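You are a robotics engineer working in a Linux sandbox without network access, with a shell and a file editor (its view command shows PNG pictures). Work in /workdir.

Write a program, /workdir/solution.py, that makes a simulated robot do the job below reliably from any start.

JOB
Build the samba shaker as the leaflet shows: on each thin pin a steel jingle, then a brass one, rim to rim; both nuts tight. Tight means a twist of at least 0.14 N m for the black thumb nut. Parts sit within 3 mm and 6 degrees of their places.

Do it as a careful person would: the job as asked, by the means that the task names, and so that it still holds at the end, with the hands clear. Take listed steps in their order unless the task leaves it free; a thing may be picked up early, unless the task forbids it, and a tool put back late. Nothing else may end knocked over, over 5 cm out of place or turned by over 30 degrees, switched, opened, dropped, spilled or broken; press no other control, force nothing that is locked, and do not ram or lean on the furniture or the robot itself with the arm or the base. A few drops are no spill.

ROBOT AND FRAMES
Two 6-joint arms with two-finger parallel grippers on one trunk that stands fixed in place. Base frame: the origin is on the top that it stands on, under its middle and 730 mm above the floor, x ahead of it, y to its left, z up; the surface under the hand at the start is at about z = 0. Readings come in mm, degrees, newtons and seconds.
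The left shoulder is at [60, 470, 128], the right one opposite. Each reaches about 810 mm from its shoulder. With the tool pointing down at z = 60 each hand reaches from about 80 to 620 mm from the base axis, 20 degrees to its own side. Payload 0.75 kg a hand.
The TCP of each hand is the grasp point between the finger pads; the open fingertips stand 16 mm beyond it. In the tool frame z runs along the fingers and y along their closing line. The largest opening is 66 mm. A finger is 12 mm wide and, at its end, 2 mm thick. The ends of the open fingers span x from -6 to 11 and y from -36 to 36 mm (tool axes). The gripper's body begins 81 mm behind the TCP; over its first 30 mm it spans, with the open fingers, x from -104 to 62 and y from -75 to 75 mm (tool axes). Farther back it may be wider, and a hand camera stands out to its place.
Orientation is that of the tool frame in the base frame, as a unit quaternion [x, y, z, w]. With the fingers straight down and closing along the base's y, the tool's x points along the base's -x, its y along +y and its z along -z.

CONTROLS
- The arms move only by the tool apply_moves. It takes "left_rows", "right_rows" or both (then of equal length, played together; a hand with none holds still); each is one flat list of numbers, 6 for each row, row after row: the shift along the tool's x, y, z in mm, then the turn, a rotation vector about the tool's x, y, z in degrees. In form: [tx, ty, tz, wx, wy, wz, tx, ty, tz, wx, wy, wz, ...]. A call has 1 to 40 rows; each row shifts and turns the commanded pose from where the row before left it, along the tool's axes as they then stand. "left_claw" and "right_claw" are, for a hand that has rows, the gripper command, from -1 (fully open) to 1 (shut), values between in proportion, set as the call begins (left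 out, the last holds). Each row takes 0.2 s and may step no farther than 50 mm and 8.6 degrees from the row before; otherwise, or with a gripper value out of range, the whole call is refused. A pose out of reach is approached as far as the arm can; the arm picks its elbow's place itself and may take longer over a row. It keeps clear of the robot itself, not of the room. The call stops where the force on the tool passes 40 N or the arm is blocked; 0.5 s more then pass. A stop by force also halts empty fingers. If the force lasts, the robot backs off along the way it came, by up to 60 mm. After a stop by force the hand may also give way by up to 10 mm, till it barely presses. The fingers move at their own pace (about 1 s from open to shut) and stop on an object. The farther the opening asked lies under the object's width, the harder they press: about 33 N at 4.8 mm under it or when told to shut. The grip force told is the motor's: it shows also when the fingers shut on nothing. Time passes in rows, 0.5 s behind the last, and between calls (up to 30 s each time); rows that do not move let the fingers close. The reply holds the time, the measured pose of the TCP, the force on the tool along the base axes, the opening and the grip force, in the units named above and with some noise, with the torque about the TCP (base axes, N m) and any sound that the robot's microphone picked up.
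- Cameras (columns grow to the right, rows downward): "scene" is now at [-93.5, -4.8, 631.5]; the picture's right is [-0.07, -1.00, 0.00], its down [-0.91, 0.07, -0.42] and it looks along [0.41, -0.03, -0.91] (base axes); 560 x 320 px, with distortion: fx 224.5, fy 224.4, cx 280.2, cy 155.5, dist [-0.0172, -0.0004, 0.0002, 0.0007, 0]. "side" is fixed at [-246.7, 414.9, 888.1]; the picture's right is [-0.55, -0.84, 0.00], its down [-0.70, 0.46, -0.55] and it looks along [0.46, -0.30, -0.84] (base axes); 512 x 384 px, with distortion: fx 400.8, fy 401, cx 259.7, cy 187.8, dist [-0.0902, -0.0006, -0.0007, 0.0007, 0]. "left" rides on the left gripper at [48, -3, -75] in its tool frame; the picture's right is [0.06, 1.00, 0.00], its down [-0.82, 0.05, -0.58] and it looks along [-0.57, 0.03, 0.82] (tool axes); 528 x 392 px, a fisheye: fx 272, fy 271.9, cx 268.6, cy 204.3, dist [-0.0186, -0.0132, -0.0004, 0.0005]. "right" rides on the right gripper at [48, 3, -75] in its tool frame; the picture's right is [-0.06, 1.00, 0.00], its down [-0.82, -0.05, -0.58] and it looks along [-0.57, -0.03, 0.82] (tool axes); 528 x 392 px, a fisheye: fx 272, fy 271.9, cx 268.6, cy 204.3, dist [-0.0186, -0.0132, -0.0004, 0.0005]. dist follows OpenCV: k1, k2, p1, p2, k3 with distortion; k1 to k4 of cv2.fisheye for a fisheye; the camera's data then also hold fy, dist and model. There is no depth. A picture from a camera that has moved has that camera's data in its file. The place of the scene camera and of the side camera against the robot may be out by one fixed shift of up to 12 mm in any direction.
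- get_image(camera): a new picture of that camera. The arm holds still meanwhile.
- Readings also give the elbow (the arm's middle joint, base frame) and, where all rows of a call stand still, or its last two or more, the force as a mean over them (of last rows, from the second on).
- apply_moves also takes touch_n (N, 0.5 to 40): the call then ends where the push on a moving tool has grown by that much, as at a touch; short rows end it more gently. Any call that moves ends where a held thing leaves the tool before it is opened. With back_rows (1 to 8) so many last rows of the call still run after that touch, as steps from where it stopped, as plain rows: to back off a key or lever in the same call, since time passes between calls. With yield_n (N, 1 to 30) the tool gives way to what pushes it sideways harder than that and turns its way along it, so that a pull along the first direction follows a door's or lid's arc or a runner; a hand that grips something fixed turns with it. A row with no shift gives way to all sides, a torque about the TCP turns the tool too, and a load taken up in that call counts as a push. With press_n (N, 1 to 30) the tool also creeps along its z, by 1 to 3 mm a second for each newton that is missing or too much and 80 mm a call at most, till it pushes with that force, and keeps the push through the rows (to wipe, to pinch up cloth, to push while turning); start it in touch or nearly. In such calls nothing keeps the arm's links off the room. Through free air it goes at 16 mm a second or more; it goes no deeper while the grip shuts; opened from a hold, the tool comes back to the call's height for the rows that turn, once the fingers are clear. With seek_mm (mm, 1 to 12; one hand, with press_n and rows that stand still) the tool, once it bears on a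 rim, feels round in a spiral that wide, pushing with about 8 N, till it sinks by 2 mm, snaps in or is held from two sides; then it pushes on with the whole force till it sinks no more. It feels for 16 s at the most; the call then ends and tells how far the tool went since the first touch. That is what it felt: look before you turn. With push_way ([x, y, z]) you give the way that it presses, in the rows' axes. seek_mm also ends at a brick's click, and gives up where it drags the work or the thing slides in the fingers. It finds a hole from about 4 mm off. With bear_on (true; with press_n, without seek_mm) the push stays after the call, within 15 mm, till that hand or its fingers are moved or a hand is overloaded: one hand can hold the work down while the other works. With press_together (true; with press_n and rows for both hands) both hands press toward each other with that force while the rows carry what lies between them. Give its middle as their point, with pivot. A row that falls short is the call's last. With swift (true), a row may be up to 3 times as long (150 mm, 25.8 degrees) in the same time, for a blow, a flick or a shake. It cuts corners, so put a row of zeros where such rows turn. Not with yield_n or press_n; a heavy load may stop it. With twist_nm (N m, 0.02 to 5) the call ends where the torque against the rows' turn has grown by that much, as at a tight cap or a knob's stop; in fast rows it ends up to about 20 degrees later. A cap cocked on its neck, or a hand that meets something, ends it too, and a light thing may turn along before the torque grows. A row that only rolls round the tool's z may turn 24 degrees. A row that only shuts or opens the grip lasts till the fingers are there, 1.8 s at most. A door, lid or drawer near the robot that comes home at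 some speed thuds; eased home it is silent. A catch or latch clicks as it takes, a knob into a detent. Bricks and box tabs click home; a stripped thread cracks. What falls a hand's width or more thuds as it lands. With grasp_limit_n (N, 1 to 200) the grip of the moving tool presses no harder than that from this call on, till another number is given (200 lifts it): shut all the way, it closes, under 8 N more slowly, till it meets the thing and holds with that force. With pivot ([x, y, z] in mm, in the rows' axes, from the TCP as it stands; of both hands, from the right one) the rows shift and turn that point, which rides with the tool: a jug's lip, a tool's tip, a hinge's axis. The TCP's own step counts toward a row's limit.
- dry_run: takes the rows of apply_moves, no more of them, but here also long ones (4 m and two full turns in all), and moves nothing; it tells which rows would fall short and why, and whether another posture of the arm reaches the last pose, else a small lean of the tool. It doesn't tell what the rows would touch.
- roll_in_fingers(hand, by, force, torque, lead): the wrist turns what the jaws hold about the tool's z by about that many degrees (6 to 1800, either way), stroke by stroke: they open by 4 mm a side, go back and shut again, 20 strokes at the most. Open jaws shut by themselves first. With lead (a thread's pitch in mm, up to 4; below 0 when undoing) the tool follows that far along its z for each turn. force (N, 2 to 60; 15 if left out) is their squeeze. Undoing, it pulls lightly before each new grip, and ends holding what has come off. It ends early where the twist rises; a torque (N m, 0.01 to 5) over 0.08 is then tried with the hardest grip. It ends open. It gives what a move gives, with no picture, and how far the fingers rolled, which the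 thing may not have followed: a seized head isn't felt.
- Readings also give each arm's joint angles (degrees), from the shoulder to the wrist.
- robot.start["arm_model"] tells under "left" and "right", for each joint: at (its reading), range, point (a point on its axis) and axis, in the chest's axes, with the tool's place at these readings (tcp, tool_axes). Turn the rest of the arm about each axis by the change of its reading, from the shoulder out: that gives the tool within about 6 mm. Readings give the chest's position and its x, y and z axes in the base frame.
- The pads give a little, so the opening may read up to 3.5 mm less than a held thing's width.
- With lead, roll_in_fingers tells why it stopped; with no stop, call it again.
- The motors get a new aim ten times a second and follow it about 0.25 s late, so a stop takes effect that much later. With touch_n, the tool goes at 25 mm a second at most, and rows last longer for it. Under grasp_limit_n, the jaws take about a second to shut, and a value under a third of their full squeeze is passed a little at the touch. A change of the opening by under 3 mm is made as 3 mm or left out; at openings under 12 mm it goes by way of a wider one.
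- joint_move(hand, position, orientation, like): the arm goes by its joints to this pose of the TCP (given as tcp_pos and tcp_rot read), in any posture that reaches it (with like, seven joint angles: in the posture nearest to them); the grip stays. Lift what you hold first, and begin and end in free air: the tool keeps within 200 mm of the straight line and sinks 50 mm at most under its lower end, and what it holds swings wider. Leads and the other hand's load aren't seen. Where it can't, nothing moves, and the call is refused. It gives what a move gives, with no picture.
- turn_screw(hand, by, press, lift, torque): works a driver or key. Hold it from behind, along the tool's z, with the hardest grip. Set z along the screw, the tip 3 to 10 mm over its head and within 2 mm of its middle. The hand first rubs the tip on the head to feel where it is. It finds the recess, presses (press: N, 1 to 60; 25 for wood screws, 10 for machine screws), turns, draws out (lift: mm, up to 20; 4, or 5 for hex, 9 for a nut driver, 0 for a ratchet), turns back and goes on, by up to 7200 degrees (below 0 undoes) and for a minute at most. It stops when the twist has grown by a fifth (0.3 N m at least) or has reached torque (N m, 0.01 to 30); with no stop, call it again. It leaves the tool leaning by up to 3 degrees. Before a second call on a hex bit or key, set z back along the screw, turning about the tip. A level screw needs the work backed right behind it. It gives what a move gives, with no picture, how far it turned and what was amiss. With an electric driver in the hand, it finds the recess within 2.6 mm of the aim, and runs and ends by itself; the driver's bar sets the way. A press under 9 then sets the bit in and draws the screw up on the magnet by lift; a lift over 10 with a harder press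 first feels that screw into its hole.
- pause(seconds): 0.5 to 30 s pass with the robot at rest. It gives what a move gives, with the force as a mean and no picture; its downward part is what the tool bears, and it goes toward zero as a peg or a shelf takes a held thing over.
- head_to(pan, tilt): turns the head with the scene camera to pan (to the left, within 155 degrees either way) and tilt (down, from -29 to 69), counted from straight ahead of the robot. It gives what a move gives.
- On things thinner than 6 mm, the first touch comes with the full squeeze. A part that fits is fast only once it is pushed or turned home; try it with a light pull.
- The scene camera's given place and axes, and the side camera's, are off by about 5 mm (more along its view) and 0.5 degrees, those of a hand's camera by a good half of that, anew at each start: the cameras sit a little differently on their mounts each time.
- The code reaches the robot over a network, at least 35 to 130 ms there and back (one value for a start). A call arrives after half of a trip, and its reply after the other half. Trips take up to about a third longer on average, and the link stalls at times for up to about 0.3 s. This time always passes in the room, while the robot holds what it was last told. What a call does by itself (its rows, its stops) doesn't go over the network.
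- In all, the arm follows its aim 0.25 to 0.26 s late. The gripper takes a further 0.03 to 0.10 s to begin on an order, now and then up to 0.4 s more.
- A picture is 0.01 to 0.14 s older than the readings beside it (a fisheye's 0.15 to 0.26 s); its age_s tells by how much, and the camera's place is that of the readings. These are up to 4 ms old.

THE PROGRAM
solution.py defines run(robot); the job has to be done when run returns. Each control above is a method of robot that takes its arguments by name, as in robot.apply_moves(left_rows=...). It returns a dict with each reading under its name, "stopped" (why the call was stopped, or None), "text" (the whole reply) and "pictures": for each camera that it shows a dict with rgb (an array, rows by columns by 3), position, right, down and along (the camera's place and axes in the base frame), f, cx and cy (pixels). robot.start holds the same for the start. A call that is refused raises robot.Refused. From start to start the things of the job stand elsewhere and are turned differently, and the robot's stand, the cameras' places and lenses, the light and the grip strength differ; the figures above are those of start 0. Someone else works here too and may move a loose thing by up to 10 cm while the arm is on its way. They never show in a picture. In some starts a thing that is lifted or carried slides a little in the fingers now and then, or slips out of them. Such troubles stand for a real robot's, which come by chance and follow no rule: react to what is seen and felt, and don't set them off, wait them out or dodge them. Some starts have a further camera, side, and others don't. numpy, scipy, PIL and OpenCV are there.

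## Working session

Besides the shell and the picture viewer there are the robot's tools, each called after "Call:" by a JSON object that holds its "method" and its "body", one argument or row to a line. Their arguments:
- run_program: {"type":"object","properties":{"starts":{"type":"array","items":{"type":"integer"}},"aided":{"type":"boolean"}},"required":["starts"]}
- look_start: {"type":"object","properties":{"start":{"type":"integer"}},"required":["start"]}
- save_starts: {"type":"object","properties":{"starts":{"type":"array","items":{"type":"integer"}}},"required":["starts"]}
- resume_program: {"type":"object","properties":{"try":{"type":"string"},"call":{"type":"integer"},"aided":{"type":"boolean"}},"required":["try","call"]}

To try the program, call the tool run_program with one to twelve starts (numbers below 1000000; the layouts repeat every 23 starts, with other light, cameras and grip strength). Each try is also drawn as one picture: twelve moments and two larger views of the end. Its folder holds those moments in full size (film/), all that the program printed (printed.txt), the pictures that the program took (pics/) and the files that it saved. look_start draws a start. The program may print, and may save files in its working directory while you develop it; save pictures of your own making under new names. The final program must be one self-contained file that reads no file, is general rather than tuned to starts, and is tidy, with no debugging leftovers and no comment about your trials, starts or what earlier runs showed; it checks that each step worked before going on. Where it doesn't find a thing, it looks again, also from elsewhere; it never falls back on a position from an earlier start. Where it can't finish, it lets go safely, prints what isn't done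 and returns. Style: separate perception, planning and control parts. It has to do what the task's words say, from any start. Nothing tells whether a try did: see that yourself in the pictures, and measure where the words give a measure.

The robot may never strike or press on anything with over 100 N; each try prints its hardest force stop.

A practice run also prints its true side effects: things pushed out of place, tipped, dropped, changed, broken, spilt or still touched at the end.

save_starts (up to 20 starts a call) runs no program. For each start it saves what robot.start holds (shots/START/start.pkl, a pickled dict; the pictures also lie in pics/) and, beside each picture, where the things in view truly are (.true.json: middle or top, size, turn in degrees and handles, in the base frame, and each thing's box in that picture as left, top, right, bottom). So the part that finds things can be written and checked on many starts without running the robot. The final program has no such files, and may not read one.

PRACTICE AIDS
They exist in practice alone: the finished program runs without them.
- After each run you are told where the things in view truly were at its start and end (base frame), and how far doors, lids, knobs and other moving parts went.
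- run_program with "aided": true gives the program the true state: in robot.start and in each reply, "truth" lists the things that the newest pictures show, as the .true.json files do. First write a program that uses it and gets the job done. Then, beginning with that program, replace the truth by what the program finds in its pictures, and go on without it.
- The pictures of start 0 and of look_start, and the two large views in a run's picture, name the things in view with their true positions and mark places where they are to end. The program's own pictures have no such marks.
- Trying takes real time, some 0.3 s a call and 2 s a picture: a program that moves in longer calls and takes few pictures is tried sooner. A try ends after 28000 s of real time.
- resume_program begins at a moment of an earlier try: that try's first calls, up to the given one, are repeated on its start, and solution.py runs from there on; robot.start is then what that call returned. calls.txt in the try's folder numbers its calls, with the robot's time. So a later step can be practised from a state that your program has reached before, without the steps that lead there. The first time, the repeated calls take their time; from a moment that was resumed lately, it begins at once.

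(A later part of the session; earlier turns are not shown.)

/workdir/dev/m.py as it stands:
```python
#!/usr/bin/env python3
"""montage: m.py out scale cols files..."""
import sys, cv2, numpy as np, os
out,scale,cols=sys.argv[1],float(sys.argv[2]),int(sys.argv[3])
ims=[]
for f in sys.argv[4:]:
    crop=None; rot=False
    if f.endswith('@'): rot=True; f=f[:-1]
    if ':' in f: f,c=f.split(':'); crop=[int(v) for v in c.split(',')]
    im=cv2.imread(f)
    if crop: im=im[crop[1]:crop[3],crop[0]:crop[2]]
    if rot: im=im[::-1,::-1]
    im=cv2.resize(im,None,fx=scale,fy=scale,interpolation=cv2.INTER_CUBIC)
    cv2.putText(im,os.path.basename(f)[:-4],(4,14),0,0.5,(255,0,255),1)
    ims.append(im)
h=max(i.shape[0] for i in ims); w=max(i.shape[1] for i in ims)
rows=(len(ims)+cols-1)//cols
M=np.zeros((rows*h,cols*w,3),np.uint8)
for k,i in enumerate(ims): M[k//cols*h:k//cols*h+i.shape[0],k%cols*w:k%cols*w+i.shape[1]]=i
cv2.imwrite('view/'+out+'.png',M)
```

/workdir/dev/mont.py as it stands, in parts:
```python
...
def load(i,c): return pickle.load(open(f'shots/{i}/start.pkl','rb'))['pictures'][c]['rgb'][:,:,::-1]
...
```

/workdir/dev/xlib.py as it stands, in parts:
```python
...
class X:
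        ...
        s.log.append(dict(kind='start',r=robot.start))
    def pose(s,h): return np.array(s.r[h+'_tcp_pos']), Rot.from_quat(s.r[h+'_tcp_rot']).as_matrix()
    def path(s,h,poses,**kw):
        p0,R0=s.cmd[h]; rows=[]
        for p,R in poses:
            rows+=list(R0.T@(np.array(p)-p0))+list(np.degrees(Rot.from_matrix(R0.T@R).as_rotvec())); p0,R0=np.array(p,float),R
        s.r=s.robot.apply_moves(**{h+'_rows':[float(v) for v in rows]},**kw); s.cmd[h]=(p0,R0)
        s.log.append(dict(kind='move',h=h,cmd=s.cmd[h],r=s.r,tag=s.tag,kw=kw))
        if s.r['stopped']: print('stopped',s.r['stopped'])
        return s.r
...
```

```bash
cd /workdir; ls runs/004_start0; cat > dev/a1.py <<'E'
import pickle,numpy as np
np.set_printoptions(precision=1,suppress=True,linewidth=200)
L=pickle.load(open('runs/004_start0/log.pkl','rb'))
for e in L:
    if e['kind']=='move' and e['tag'] in('tri0','tri1','tri2','creep'):
        r=e['r']; print(e['tag'],e['cmd'][0]-[165,-20,100],np.array(r['right_tcp_pos'])-[165,-20,100],r['right_contact_force'],r['t']) if (e['tag']!='tri2' or int(round(e['cmd'][0][2]/1.2))%2) else None
E
python3 dev/a1.py | awk '{$1=$1};1' | awk 'NR<=40 || NR%2==0'; ls runs/004_start0/pics | grep png | tail -22 | tr '\n' ' '
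```

```text
calls.txt
film
film.png
log.pkl
pics
printed.txt
solution.py
tri0 [1.2 0. 0. ] [ 1.9 -2.5 2.8] [-2.0, -5.7, -0.9] 5.7
tri0 [2.4 0. 0. ] [ 1.9 -2.4 2.9] [-1.2, -4.3, -0.3] 6.5
tri0 [3.6 0. 0. ] [ 2. -2.3 2.7] [-0.6, -4.1, -0.7] 7.3
tri0 [4.8 0. 0. ] [ 2. -2.2 2.3] [-1.1, -5.6, -0.4] 8.1
tri0 [6. 0. 0.] [ 3.2 -2.1 2.5] [-1.7, -4.9, -1.1] 8.9
tri0 [7.2 0. 0. ] [ 4.3 -2.3 1.7] [-1.6, -6.4, -0.4] 9.6
tri0 [8.4 0. 0. ] [ 5.7 -2.5 1.5] [-2.1, -3.1, -0.8] 10.4
tri0 [9.6 0. 0. ] [ 7.4 -2.8 1.9] [-1.8, -5.6, -0.9] 11.2
tri0 [10.8 0. 0. ] [ 8.7 -2.6 1.8] [-1.6, -6.3, -0.7] 11.9
tri0 [12. 0. 0.] [ 9.2 -2.5 1.6] [-2.2, -5.8, -0.5] 12.7
tri0 [10.8 0. 0. ] [ 9.4 -2.4 1.5] [-0.9, -5.5, -1.2] 13.5
tri0 [9.6 0. 0. ] [ 9.4 -2.2 1.6] [-0.6, -2.9, 0.4] 14.3
tri0 [8.4 0. 0. ] [ 9.4 -2.2 1.6] [-0.8, -1.3, 0.1] 15.1
tri0 [7.2 0. 0. ] [ 9.4 -2.1 1.6] [-0.4, -0.7, 0.7] 15.8
tri0 [6. 0. 0.] [ 9.4 -2.1 1.6] [0.0, -1.1, -0.1] 16.7
tri0 [4.8 0. 0. ] [ 8.8 -1.8 1.4] [1.1, -0.4, -0.3] 17.4
tri0 [3.6 0. 0. ] [ 7.9 -1.2 1.5] [1.0, 0.7, 1.4] 18.2
tri0 [2.4 0. 0. ] [ 6.5 -1. 1.5] [0.9, 1.6, 1.4] 19.0
tri0 [1.2 0. 0. ] [ 5.3 -0.7 1.5] [0.5, 2.0, 0.8] 19.8
tri0 [0. 0. 0.] [ 3.3 -0.2 1. ] [1.3, 3.4, 1.1] 20.6
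tri0 [-1.2 0. 0. ] [ 1.8 -0.1 0.8] [1.5, 3.6, 0.7] 21.3
tri0 [-2.4 0. 0. ] [ 0.9 -0.1 0.7] [1.2, 4.6, 0.5] 22.2
tri0 [-3.6 0. 0. ] [-0.9 0.4 0.8] [2.5, 4.2, 1.7] 23.0
tri0 [-4.8 0. 0. ] [-1.6 0.6 0.6] [1.1, 3.6, 0.7] 23.8
tri0 [-6. 0. 0.] [-3.2 0.8 0.4] [1.6, 4.1, 1.4] 24.6
tri0 [-7.2 0. 0. ] [-3.9 0.1 -0.8] [1.5, 4.8, 1.0] 25.3
tri0 [-8.4 0. 0. ] [-4.5 0.3 -0.6] [1.1, 4.6, 0.7] 26.1
tri0 [-9.6 0. 0. ] [-5.6 0.6 -0.8] [1.4, 4.7, 1.2] 26.9
tri0 [-10.8 0. 0. ] [-6.7 -0.2 -2.2] [2.2, 4.7, 0.8] 27.7
tri0 [-12. 0. 0.] [-7.9 -0.3 -2.8] [1.8, 5.0, 0.1] 28.4
tri0 [-10.8 0. 0. ] [-8. -0.4 -2.8] [1.5, 3.3, 0.8] 29.3
tri0 [-9.6 0. 0. ] [-8.1 -0.4 -2.7] [0.6, 4.3, -0.5] 30.1
tri0 [-8.4 0. 0. ] [-8.1 -0.7 -2.7] [-0.2, 1.5, -1.2] 30.8
tri0 [-7.2 0. 0. ] [-8.1 -0.8 -2.6] [-0.4, 0.9, -0.6] 31.6
tri0 [-6. 0. 0.] [-8.1 -0.8 -2.5] [-0.1, 1.0, -0.7] 32.4
tri0 [-4.8 0. 0. ] [-6.6 -1. -2.4] [-0.7, 0.9, -0.2] 33.1
tri0 [-3.6 0. 0. ] [-5.1 -1.3 -2.4] [-0.2, 0.1, -1.4] 33.9
tri0 [-2.4 0. 0. ] [-3.9 -1.8 -2.3] [-0.9, 0.4, -0.9] 34.7
tri0 [-1.2 0. 0. ] [-3.3 -2.5 -2.1] [-1.1, -1.8, -2.3] 35.5
tri0 [0. 0. 0.] [-2. -2.8 -2. ] [-0.3, -3.5, -0.6] 36.3
tri1 [0. 2.4 0. ] [-1.2 -0.5 0.7] [-1.3, -5.0, -1.4] 37.8
tri1 [0. 4.8 0. ] [-0.4 2.3 0.6] [-2.3, -5.8, -1.0] 39.4
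tri1 [0. 7.2 0. ] [0. 4. 1.6] [-1.7, -5.5, -0.4] 40.9
tri1 [0. 9.6 0. ] [0.5 6.1 1.7] [-0.4, -6.3, -0.9] 42.5
tri1 [ 0. 12. 0.] [0.9 8.4 1.6] [-0.9, -6.5, -1.7] 44.1
tri1 [0. 9.6 0. ] [0.9 8.6 1.7] [-0.1, -1.9, -0.1] 45.6
tri1 [0. 7.2 0. ] [ 0.9 7.6 -0.7] [0.7, 4.4, 0.6] 47.2
tri1 [0. 4.8 0. ] [ 0.6 6.6 -2.2] [1.4, 5.9, 0.1] 48.8
tri1 [0. 2.4 0. ] [ 0. 3.4 -4.7] [1.3, 7.1, -0.3] 50.3
tri1 [0. 0. 0.] [-0.6 1.3 -5.9] [1.3, 6.3, 0.0] 51.9
tri1 [ 0. -2.4 0. ] [-1. -0.6 -5.5] [1.4, 6.6, 0.2] 53.4
tri1 [ 0. -4.8 0. ] [-1.1 -3.4 -4.4] [0.9, 6.8, 0.2] 55.0
tri1 [ 0. -7.2 0. ] [-1.3 -6.7 -3.9] [0.8, 8.2, -0.2] 56.5
tri1 [ 0. -9.6 0. ] [-1.1 -8.9 -4.1] [0.9, 5.8, 0.2] 58.1
tri1 [ 0. -12. 0.] [ -1.1 -11.1 -4.5] [0.5, 6.4, -0.1] 59.7
tri1 [ 0. -9.6 0. ] [ -1. -11.3 -4.4] [1.4, 0.3, -0.4] 61.3
tri1 [ 0. -7.2 0. ] [ -0.9 -11.3 -3.7] [-1.0, -4.3, -1.9] 62.8
tri1 [ 0. -4.8 0. ] [-0.4 -8.8 -0.7] [-1.5, -4.2, -1.5] 64.4
tri1 [ 0. -2.4 0. ] [ 0.3 -6.5 0.8] [-1.0, -6.3, -0.6] 65.9
tri1 [0. 0. 0.] [ 0.7 -4.6 1.3] [-1.2, -6.4, -0.1] 67.5
tri2 [0. 0. 4.8] [ 0.9 -3.2 4.4] [-1.2, -3.9, -0.2] 70.7
tri2 [0. 0. 9.6] [ 0.7 -3.9 6.8] [0.1, -3.6, -1.7] 73.8
tri2 [0. 0. 9.6] [ 0.9 -2.8 8.8] [0.0, -1.3, -0.6] 77.0
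tri2 [0. 0. 4.8] [ 1.3 -0.9 8.5] [0.4, -1.9, 0.2] 80.2
tri2 [0. 0. 0.] [1.6 0.9 6.2] [0.8, 1.1, 1.5] 83.3
tri2 [ 0. 0. -4.8] [1.5 1.2 1.9] [-1.0, 0.9, 2.0] 86.4
tri2 [ 0. 0. -9.6] [ 1.5 0.6 -3.1] [0.0, 0.9, 1.8] 89.5
tri2 [ 0. 0. -9.6] [ 1.5 0.4 -5.8] [-0.9, -0.4, 1.0] 92.7
tri2 [ 0. 0. -4.8] [ 0.7 -2.5 -6.2] [-1.6, -4.1, -0.9] 95.8
tri2 [0. 0. 0.] [ 0.5 -2.9 -3.6] [-0.6, -2.4, -0.7] 98.9
creep [0. 0. 0.] [ 0.7 -2.2 -3.1] [-0.3, -1.8, -1.9] 102.4
creep [0. 0. 0.] [ 0.5 -1.9 -2.4] [-0.1, -1.8, -1.1] 106.0
162_right.png 167_right.png 178_right.png 182_right.png 185_right.png 189_right.png 192_right.png 195_right.png 199_right.png 203_right.png 208_right.png 213_right.png 217_right.png 222_right.png 227_right.png 231_left.png 236_left.png 240_left.png 245_left.png 247_left.png 249_left.png 252_left.png 
```

```bash
cd /workdir; P=runs/004_start0/pics; dev/m.py a 1.25 3 $P/167_right.png@ $P/182_right.png@ $P/185_right.png@ $P/203_right.png@ $P/208_right.png@ $P/217_right.png@  $P/231_left.png@ $P/240_left.png@ $P/249_left.png@
```

```text
(no output)
```

View /workdir/view/a.png

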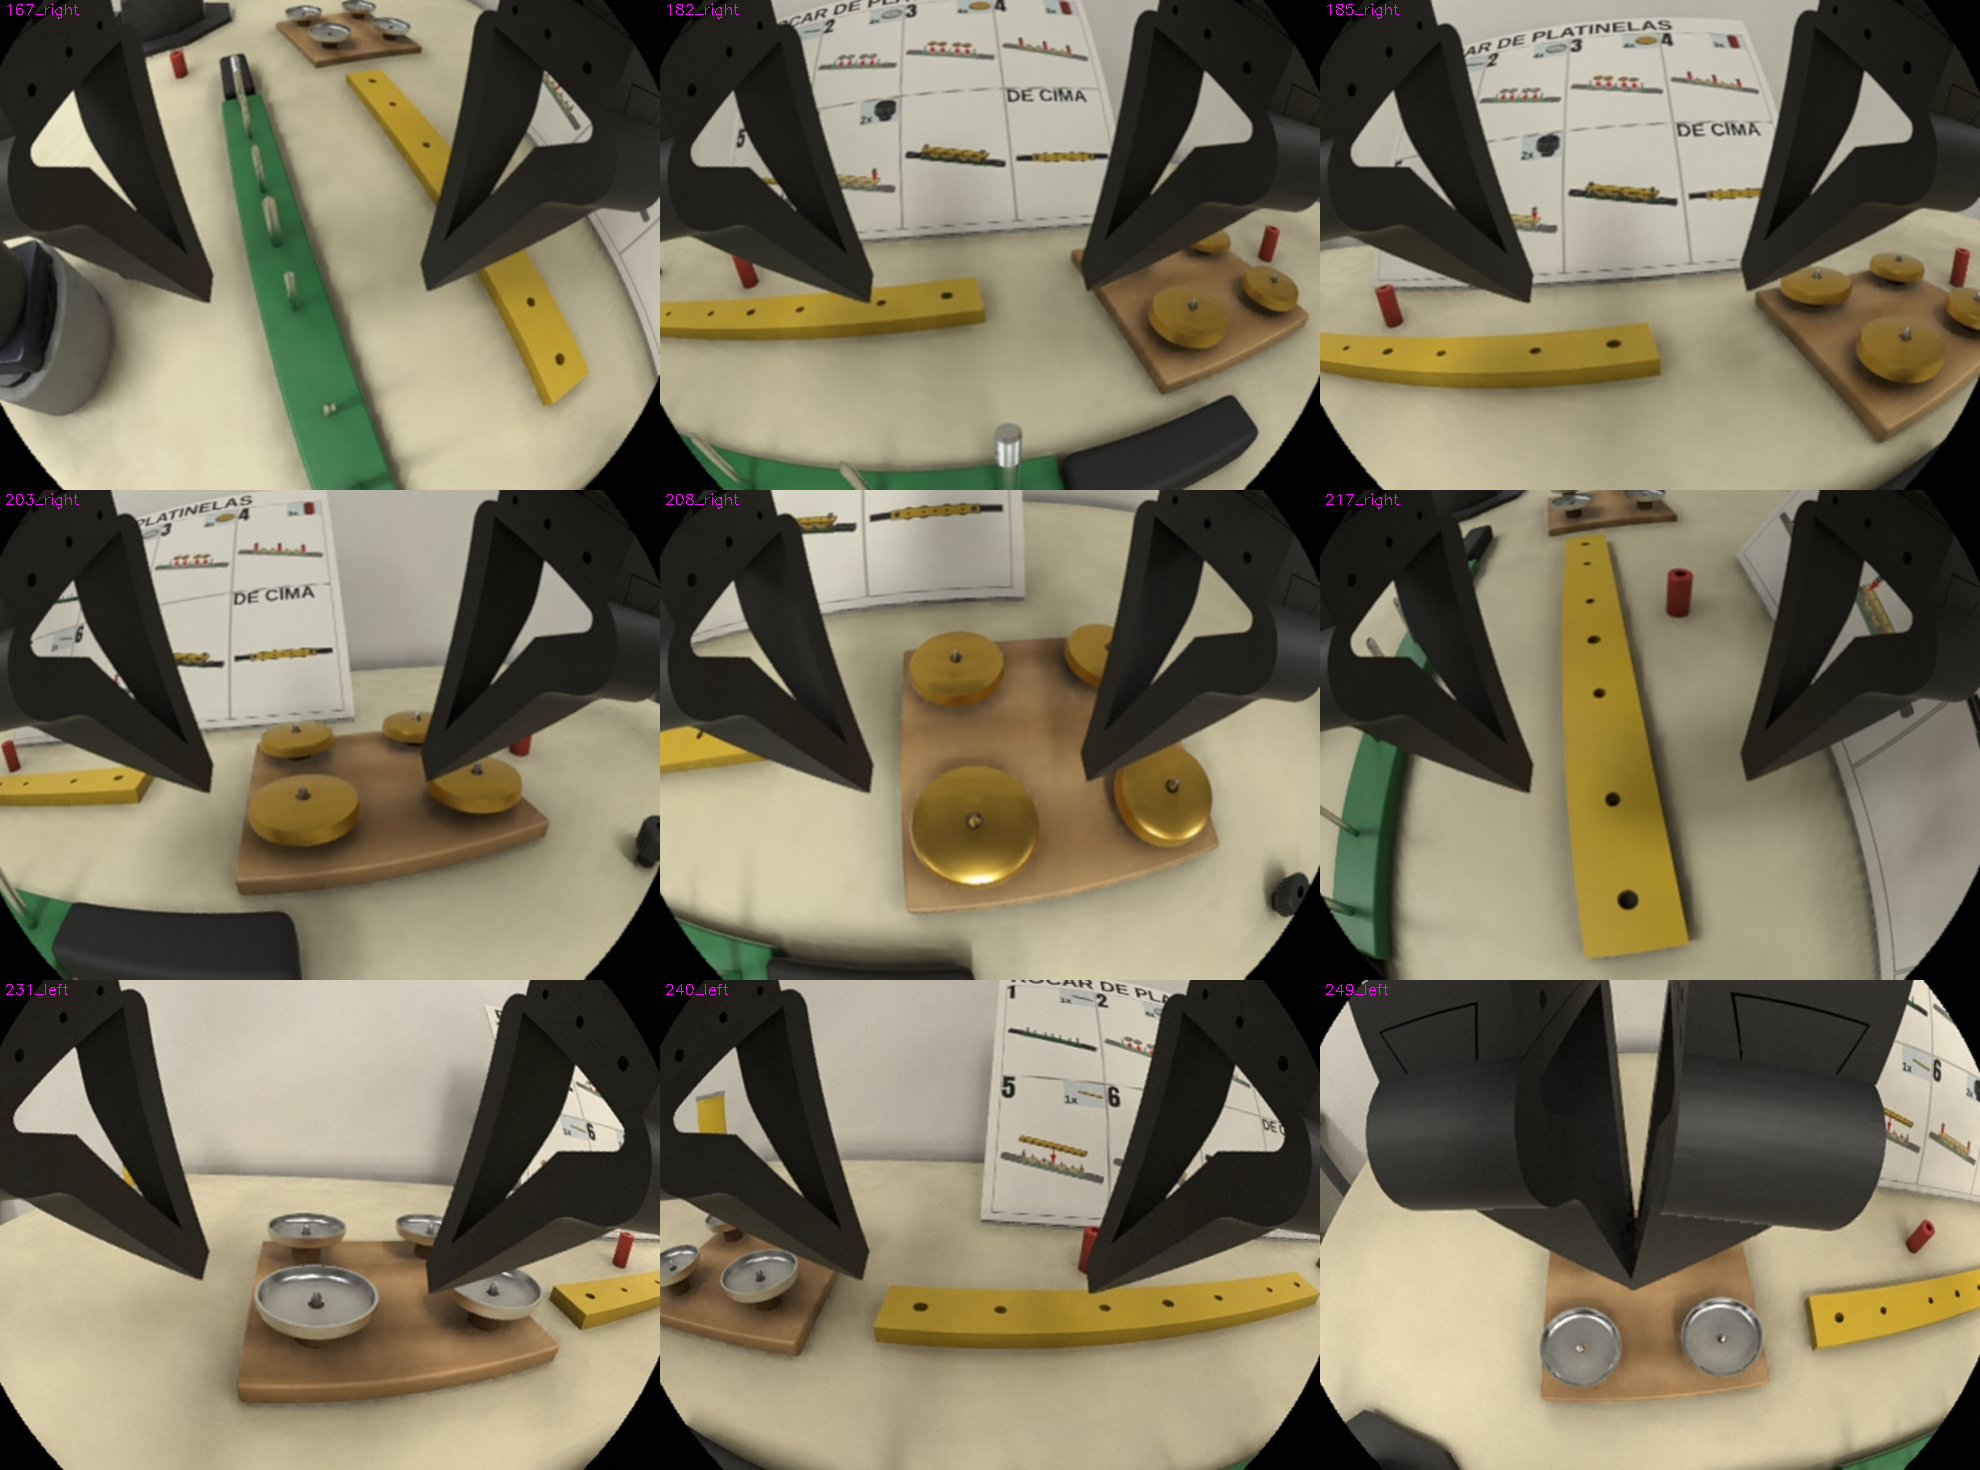

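```bash
cd /workdir; cat > dev/kin.py <<'E'
import numpy as np
from scipy.spatial.transform import Rotation as Rot
J=[0,1,3,4,5,6]
class Chain:
    def __init__(s,start,h):
        m=start['arm_model'][h]; c=np.array(start['chest position']); c=np.array([0,0,128.])
        s.q0=np.radians(np.array(m['at'])[J]); s.pt=np.array(m['point'])[J]+c; s.ax=np.array(m['axis'])[J]; s.ax/=np.linalg.norm(s.ax,axis=1)[:,None]
        s.p0=np.array(m['tcp'])+c; u,_,v=np.linalg.svd(np.array(m['tool_axes']).T); s.R0=u@v
    def fk(s,q):
        R=np.eye(3); t=np.zeros(3); A=[];P=[]
        for a,p,d in zip(s.ax,s.pt,q-s.q0):
            A.append(R@a); P.append(R@p+t)
            r=Rot.from_rotvec(a*d).as_matrix(); t=t+R@(p-r@p); R=R@r
        p=R@s.p0+t; A=np.array(A);P=np.array(P)
        return p,R@s.R0,np.vstack([np.cross(A,p-P).T,A.T])
    def ik(s,p,R,q):
        q=q.copy()
        for _ in range(30):
            p1,R1,Jm=s.fk(q); e=np.r_[p-p1,Rot.from_matrix(R@R1.T).as_rotvec()]
            q+=np.linalg.solve(Jm,e)
            if abs(e).max()<1e-7: break
        return q
E
cat > dev/a2.py <<'E'
import pickle,numpy as np,sys
sys.path.insert(0,'dev')
from kin import *
np.set_printoptions(precision=2,suppress=True,linewidth=200)
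L=pickle.load(open('runs/004_start0/log.pkl','rb'))
C={h:Chain(L[0]['r'],h) for h in('left','right')}
D=[]
for e in L:
    if e['kind']=='move':
        h=e['h'];r=e['r']; qr=np.radians(np.array(r[h+'_joint angles'])[J])
        p=np.array(r[h+'_tcp_pos']);R=Rot.from_quat(r[h+'_tcp_rot']).as_matrix()
        qm=C[h].ik(p,R,qr); qc=C[h].ik(*e['cmd'],qr)
        D.append(np.r_[np.degrees(qc),np.degrees(qm),np.degrees(qr),r[h+'_contact_force'],r[h+'_moment']])
        if e['tag']=='views' and len(D)%3==0: print(h,C[h].fk(qr)[0]-p,np.degrees(qc-qm),np.degrees(qm-qr))
D=np.array(D)
import cv2
im=np.full((900,1500,3),255,np.uint8)
for j in range(6):
    c=D[2:127,j];m=D[2:127,6+j];o=c[0]
    y0=75+150*j
    for arr,col in((c-o,(255,0,0)),(m-o,(0,0,255)),(c-m,(0,150,0))):
        sc=65/max(abs(c-o).max(),1)
        cv2.polylines(im,[np.c_[np.arange(len(arr))*11+60,y0-arr*sc].astype(np.int32)],False,col,1,16)
    cv2.line(im,(0,y0),(1500,y0),(200,200,200)); cv2.putText(im,'%d max %.2f  e %.2f %.2f'%(j,max(abs(c-o).max(),1),(c-m).min(),(c-m).max()),(0,y0-55),0,.5,(0,0,0))
cv2.imwrite('view/a.png',im)
E
python3 dev/a2.py
```

```text
right [-0.28 -0.15 -0.26] [ 0.24 -0.3  -0.04  0.11  0.48 -0.14] [-0.03 -0.05  0.03 -0.04 -0.11  0.05]
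right [ 0.42 -0.58 -0.39] [-0.26  0.46  0.62  0.17 -0.35  0.02] [ 0.04 -0.06 -0.03  0.05 -0.09 -0.03]
right [-0.11 -0.24 -0.  ] [-0.55 -0.14 -0.97  0.78  0.62 -0.76] [-0.03  0.04 -0.05  0.06  0.    0.02]
right [-0.12  0.07 -0.03] [ 0.22  0.64 -0.97  0.51  0.13  0.22] [ 0.    0.02 -0.03 -0.04  0.05 -0.08]
right [-0.37  0.08 -0.29] [-0.45 -0.77 -0.62  0.92  0.49 -0.62] [-0.01  0.   -0.06 -0.08  0.07  0.01]
right [-0.05 -0.34 -0.18] [-0.17  0.08 -1.2   1.02  0.44 -1.37] [ 0.   -0.   -0.03 -0.03 -0.05  0.06]
right [0.01 0.03 0.03] [-0.3   0.02 -0.79  0.08  0.26 -0.21] [-0.04  0.01 -0.    0.06  0.02 -0.08]
right [ 0.11 -0.46 -0.03] [-0.57  0.05 -1.38  1.05  0.27 -1.73] [ 0.03  0.04 -0.03 -0.05 -0.06  0.02]
right [ 0.32 -0.09 -0.09] [-0.25 -0.18 -1.5   0.09  0.71 -0.1 ] [ 0.   -0.02  0.01  0.09  0.01 -0.09]
right [-0.13 -0.31  0.28] [ 0.21 -0.8  -0.77  0.29  0.29  0.3 ] [-0.02  0.15 -0.2   0.05  0.13 -0.05]
right [-0.11  0.03  0.02] [ 0.3  -0.09 -1.09 -0.96  0.84  0.72] [-0.08  0.07 -0.06  0.08  0.06 -0.05]
left [-0.06  0.14  0.25] [-0.35  0.08 -1.3   1.04 -0.09 -1.1 ] [-0.02  0.1  -0.01  0.   -0.05 -0.02]
left [-0.06  0.01  0.08] [-0.18 -0.13 -1.18  0.4   0.65 -0.3 ] [ 0.06 -0.05  0.06 -0.08 -0.1   0.12]
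left [0.06 0.57 0.09] [-0.15 -1.23 -1.03  1.12  0.13 -1.17] [ 0.07  0.14 -0.12 -0.08  0.08  0.05]
left [-0.06  0.22 -0.24] [-0.21 -0.3   0.15  0.52  0.02 -0.48] [ 0.02  0.   -0.05  0.01  0.02  0.03]
```

View /workdir/view/a.png

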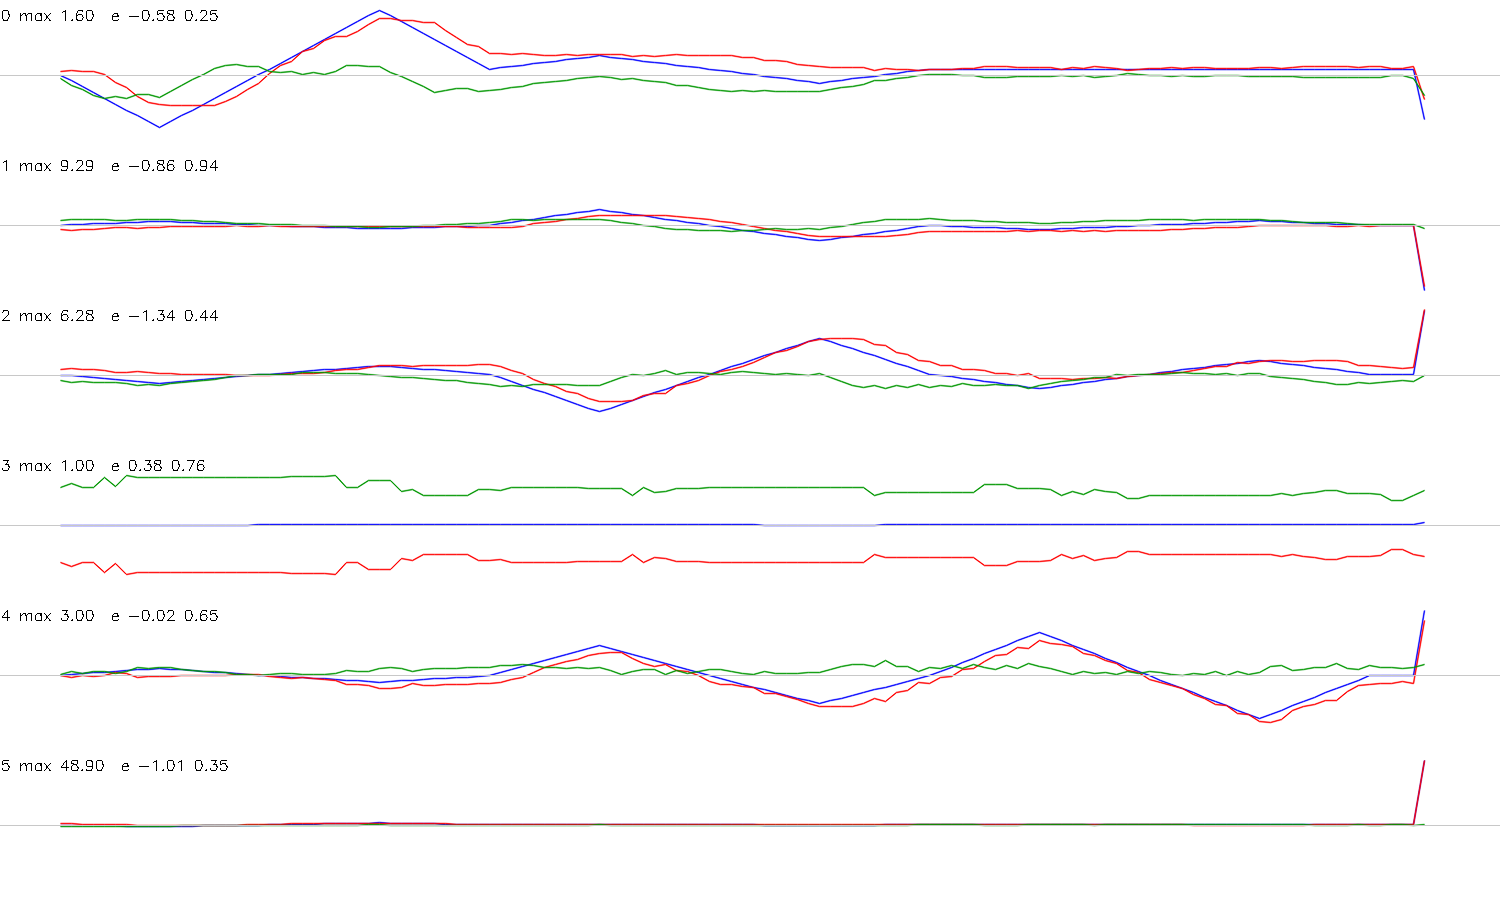

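```bash
cd /workdir; python3 - <<'E'
import pickle,cv2,numpy as np
ims=[]
for i in range(1,21):
    s=pickle.load(open(f'shots/{i}/start.pkl','rb'))
    c='right' if i%2 else 'left'
    p=s['pictures'][c]; im=p['rgb'][:,:,::-1].copy()
    R=np.array(s['arm_model'][c]['tool_axes'])
    g=cv2.cvtColor(im,6).astype(np.float32); hp=g-cv2.GaussianBlur(g,(0,0),1.5)
    print(i,c,p['f'],p['cx'],p['cy'],p['dist'],(R@(p['position']-np.array(s[c+'_tcp_pos']))).round(1),(R@p['along']).round(3),'noise %.1f'%(1.48*np.median(abs(hp[g>100]))))
    ims.append(cv2.resize(im,None,fx=.72,fy=.72,interpolation=cv2.INTER_AREA))
cv2.imwrite('view/a.png',np.vstack([np.hstack(ims[k:k+5]) for k in range(0,20,5)]))
E
```

```text
1 right 272.0 268.6 204.3 [-0.0186 -0.0132 -0.0004  0.0005] [ 47.2   3.1 -74.1] [-0.573 -0.035  0.819] noise 1.7
2 left 272.0 268.6 204.3 [-0.0186 -0.0132 -0.0004  0.0005] [ 48.4  -3.  -74.6] [-0.575  0.035  0.818] noise 0.9
3 right 272.0 268.6 204.3 [-0.0186 -0.0132 -0.0004  0.0005] [ 47.8   3.1 -74.2] [-0.574 -0.035  0.818] noise 2.0
4 left 272.0 268.6 204.3 [-0.0186 -0.0132 -0.0004  0.0005] [ 47.9  -2.2 -75.3] [-0.574  0.034  0.818] noise 2.3
5 right 272.0 268.6 204.3 [-0.0186 -0.0132 -0.0004  0.0005] [ 47.3   2.9 -74.6] [-0.575 -0.034  0.818] noise 1.0
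6 left 272.0 268.6 204.3 [-0.0186 -0.0132 -0.0004  0.0005] [ 47.   -3.  -74.9] [-0.574  0.035  0.818] noise 2.4
7 right 272.0 268.6 204.3 [-0.0186 -0.0132 -0.0004  0.0005] [ 47.2   3.  -74.2] [-0.574 -0.034  0.818] noise 1.1
8 left 272.0 268.6 204.3 [-0.0186 -0.0132 -0.0004  0.0005] [ 47.9  -2.3 -74.6] [-0.574  0.035  0.818] noise 1.0
9 right 272.0 268.6 204.3 [-0.0186 -0.0132 -0.0004  0.0005] [ 48.1   3.1 -74.1] [-0.574 -0.034  0.818] noise 1.0
10 left 272.0 268.6 204.3 [-0.0186 -0.0132 -0.0004  0.0005] [ 48.   -2.6 -75.4] [-0.574  0.034  0.818] noise 1.5
11 right 272.0 268.6 204.3 [-0.0186 -0.0132 -0.0004  0.0005] [ 47.8   2.7 -74.5] [-0.574 -0.034  0.818] noise 1.8
12 left 272.0 268.6 204.3 [-0.0186 -0.0132 -0.0004  0.0005] [ 47.1  -2.6 -75.1] [-0.575  0.034  0.818] noise 1.1
13 right 272.0 268.6 204.3 [-0.0186 -0.0132 -0.0004  0.0005] [ 47.9   2.3 -74. ] [-0.572 -0.035  0.819] noise 2.4
14 left 272.0 268.6 204.3 [-0.0186 -0.0132 -0.0004  0.0005] [ 47.2  -2.8 -74.9] [-0.574  0.034  0.818] noise 1.4
15 right 272.0 268.6 204.3 [-0.0186 -0.0132 -0.0004  0.0005] [ 47.3   2.5 -74.6] [-0.574 -0.036  0.818] noise 2.2
16 left 272.0 268.6 204.3 [-0.0186 -0.0132 -0.0004  0.0005] [ 48.   -2.6 -75. ] [-0.574  0.034  0.818] noise 1.8
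17 right 272.0 268.6 204.3 [-0.0186 -0.0132 -0.0004  0.0005] [ 47.5   3.3 -74.2] [-0.574 -0.034  0.818] noise 2.3
18 left 272.0 268.6 204.3 [-0.0186 -0.0132 -0.0004  0.0005] [ 47.2  -2.3 -75.1] [-0.574  0.034  0.818] noise 1.8
19 right 272.0 268.6 204.3 [-0.0186 -0.0132 -0.0004  0.0005] [ 47.8   3.4 -74.1] [-0.575 -0.034  0.817] noise 2.5
20 left 272.0 268.6 204.3 [-0.0186 -0.0132 -0.0004  0.0005] [ 47.1  -3.3 -75.2] [-0.574  0.034  0.818] noise 1.0
```

View /workdir/view/a.png

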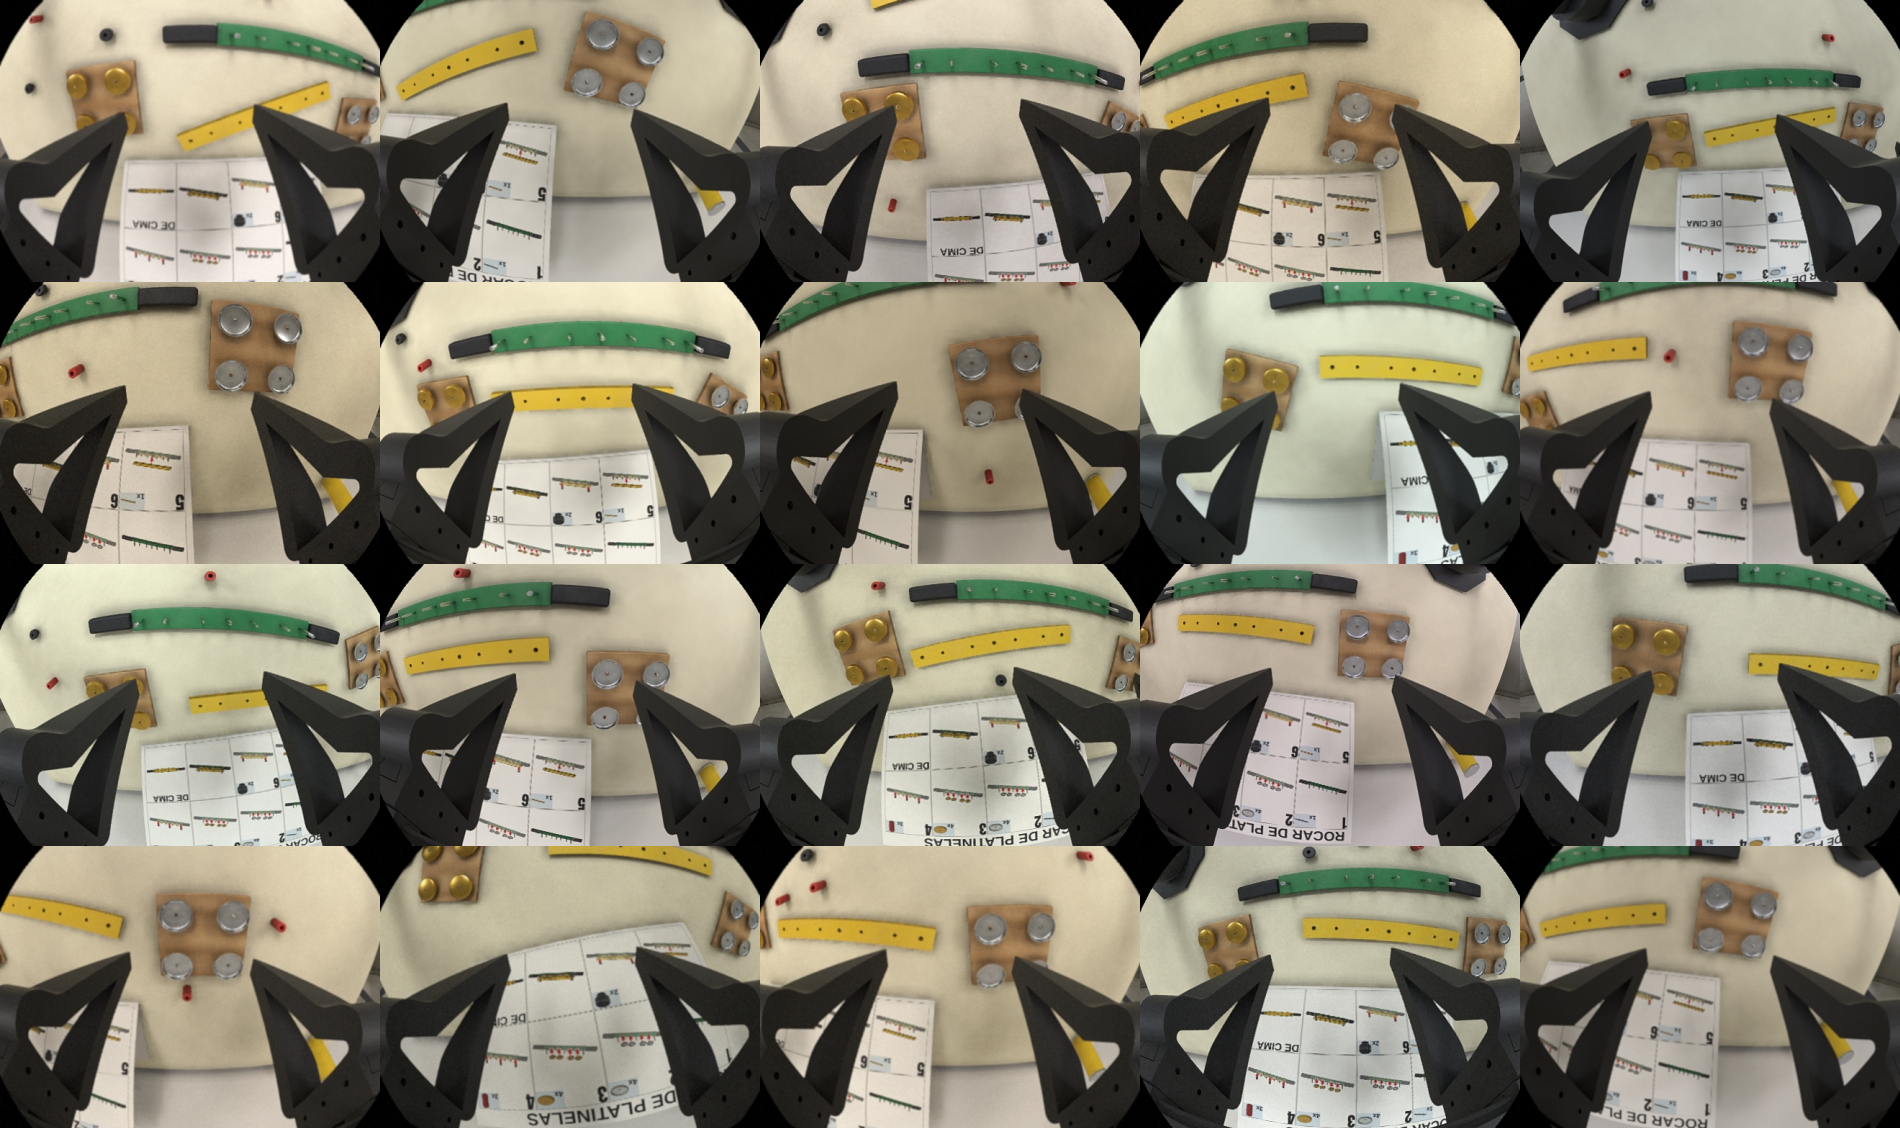

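```bash
cd /workdir; P=runs/004_start0/pics; Q=runs/003_start0/pics; dev/m.py a 5 3 $Q/035_right.png:140,10,270,110@ $Q/035_right.png:240,0,370,100@  $P/182_right.png:190,0,320,100@ $P/167_right.png:250,130,380,230@ $P/208_right.png:205,70,335,170@ $P/231_left.png:210,75,340,175@ $Q/044_left.png:225,50,355,150@ $Q/031_right.png:195,75,325,175@ $P/217_right.png:220,10,350,110@; python3 -c "
import cv2
im=cv2.imread('$P/217_right.png')[:,:,::-1]
print(im[100,238:252].T); print(im[100,318:334].T)
im=cv2.imread('$P/167_right.png')[:,:,::-1]
print(im[100,248:262].T); print(im[100,310:324].T)"
```

```text
[[ 93  81  73  67  63  60  57  55  81 129 155 164 164 164]
 [ 86  75  67  62  58  56  52  47  68 110 131 136 136 136]
 [ 66  57  50  46  43  41  35  23  27  45  47  43  39  39]]
[[170 170 170 169 168 168 167 163 153 141 136 136 137 137 138 141]
 [142 142 143 141 141 141 142 139 134 129 128 129 131 130 132 134]
 [ 51  52  52  51  51  52  57  67  79  91 101 105 107 107 108 110]]
[[ 57  59  60  61  60  60  60  62  63  64  62  63  63  63]
 [102 113 117 117 116 115 116 117 118 119 118 118 118 118]
 [ 62  69  71  72  71  71  72  72  74  75  74  74  74  74]]
[[157 166 168 171 172 173 174 175 178 180 182 184 188 190]
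 [163 164 163 166 168 168 170 171 173 176 178 180 183 185]
 [132 137 137 140 141 141 143 144 146 147 149 150 152 154]]
```

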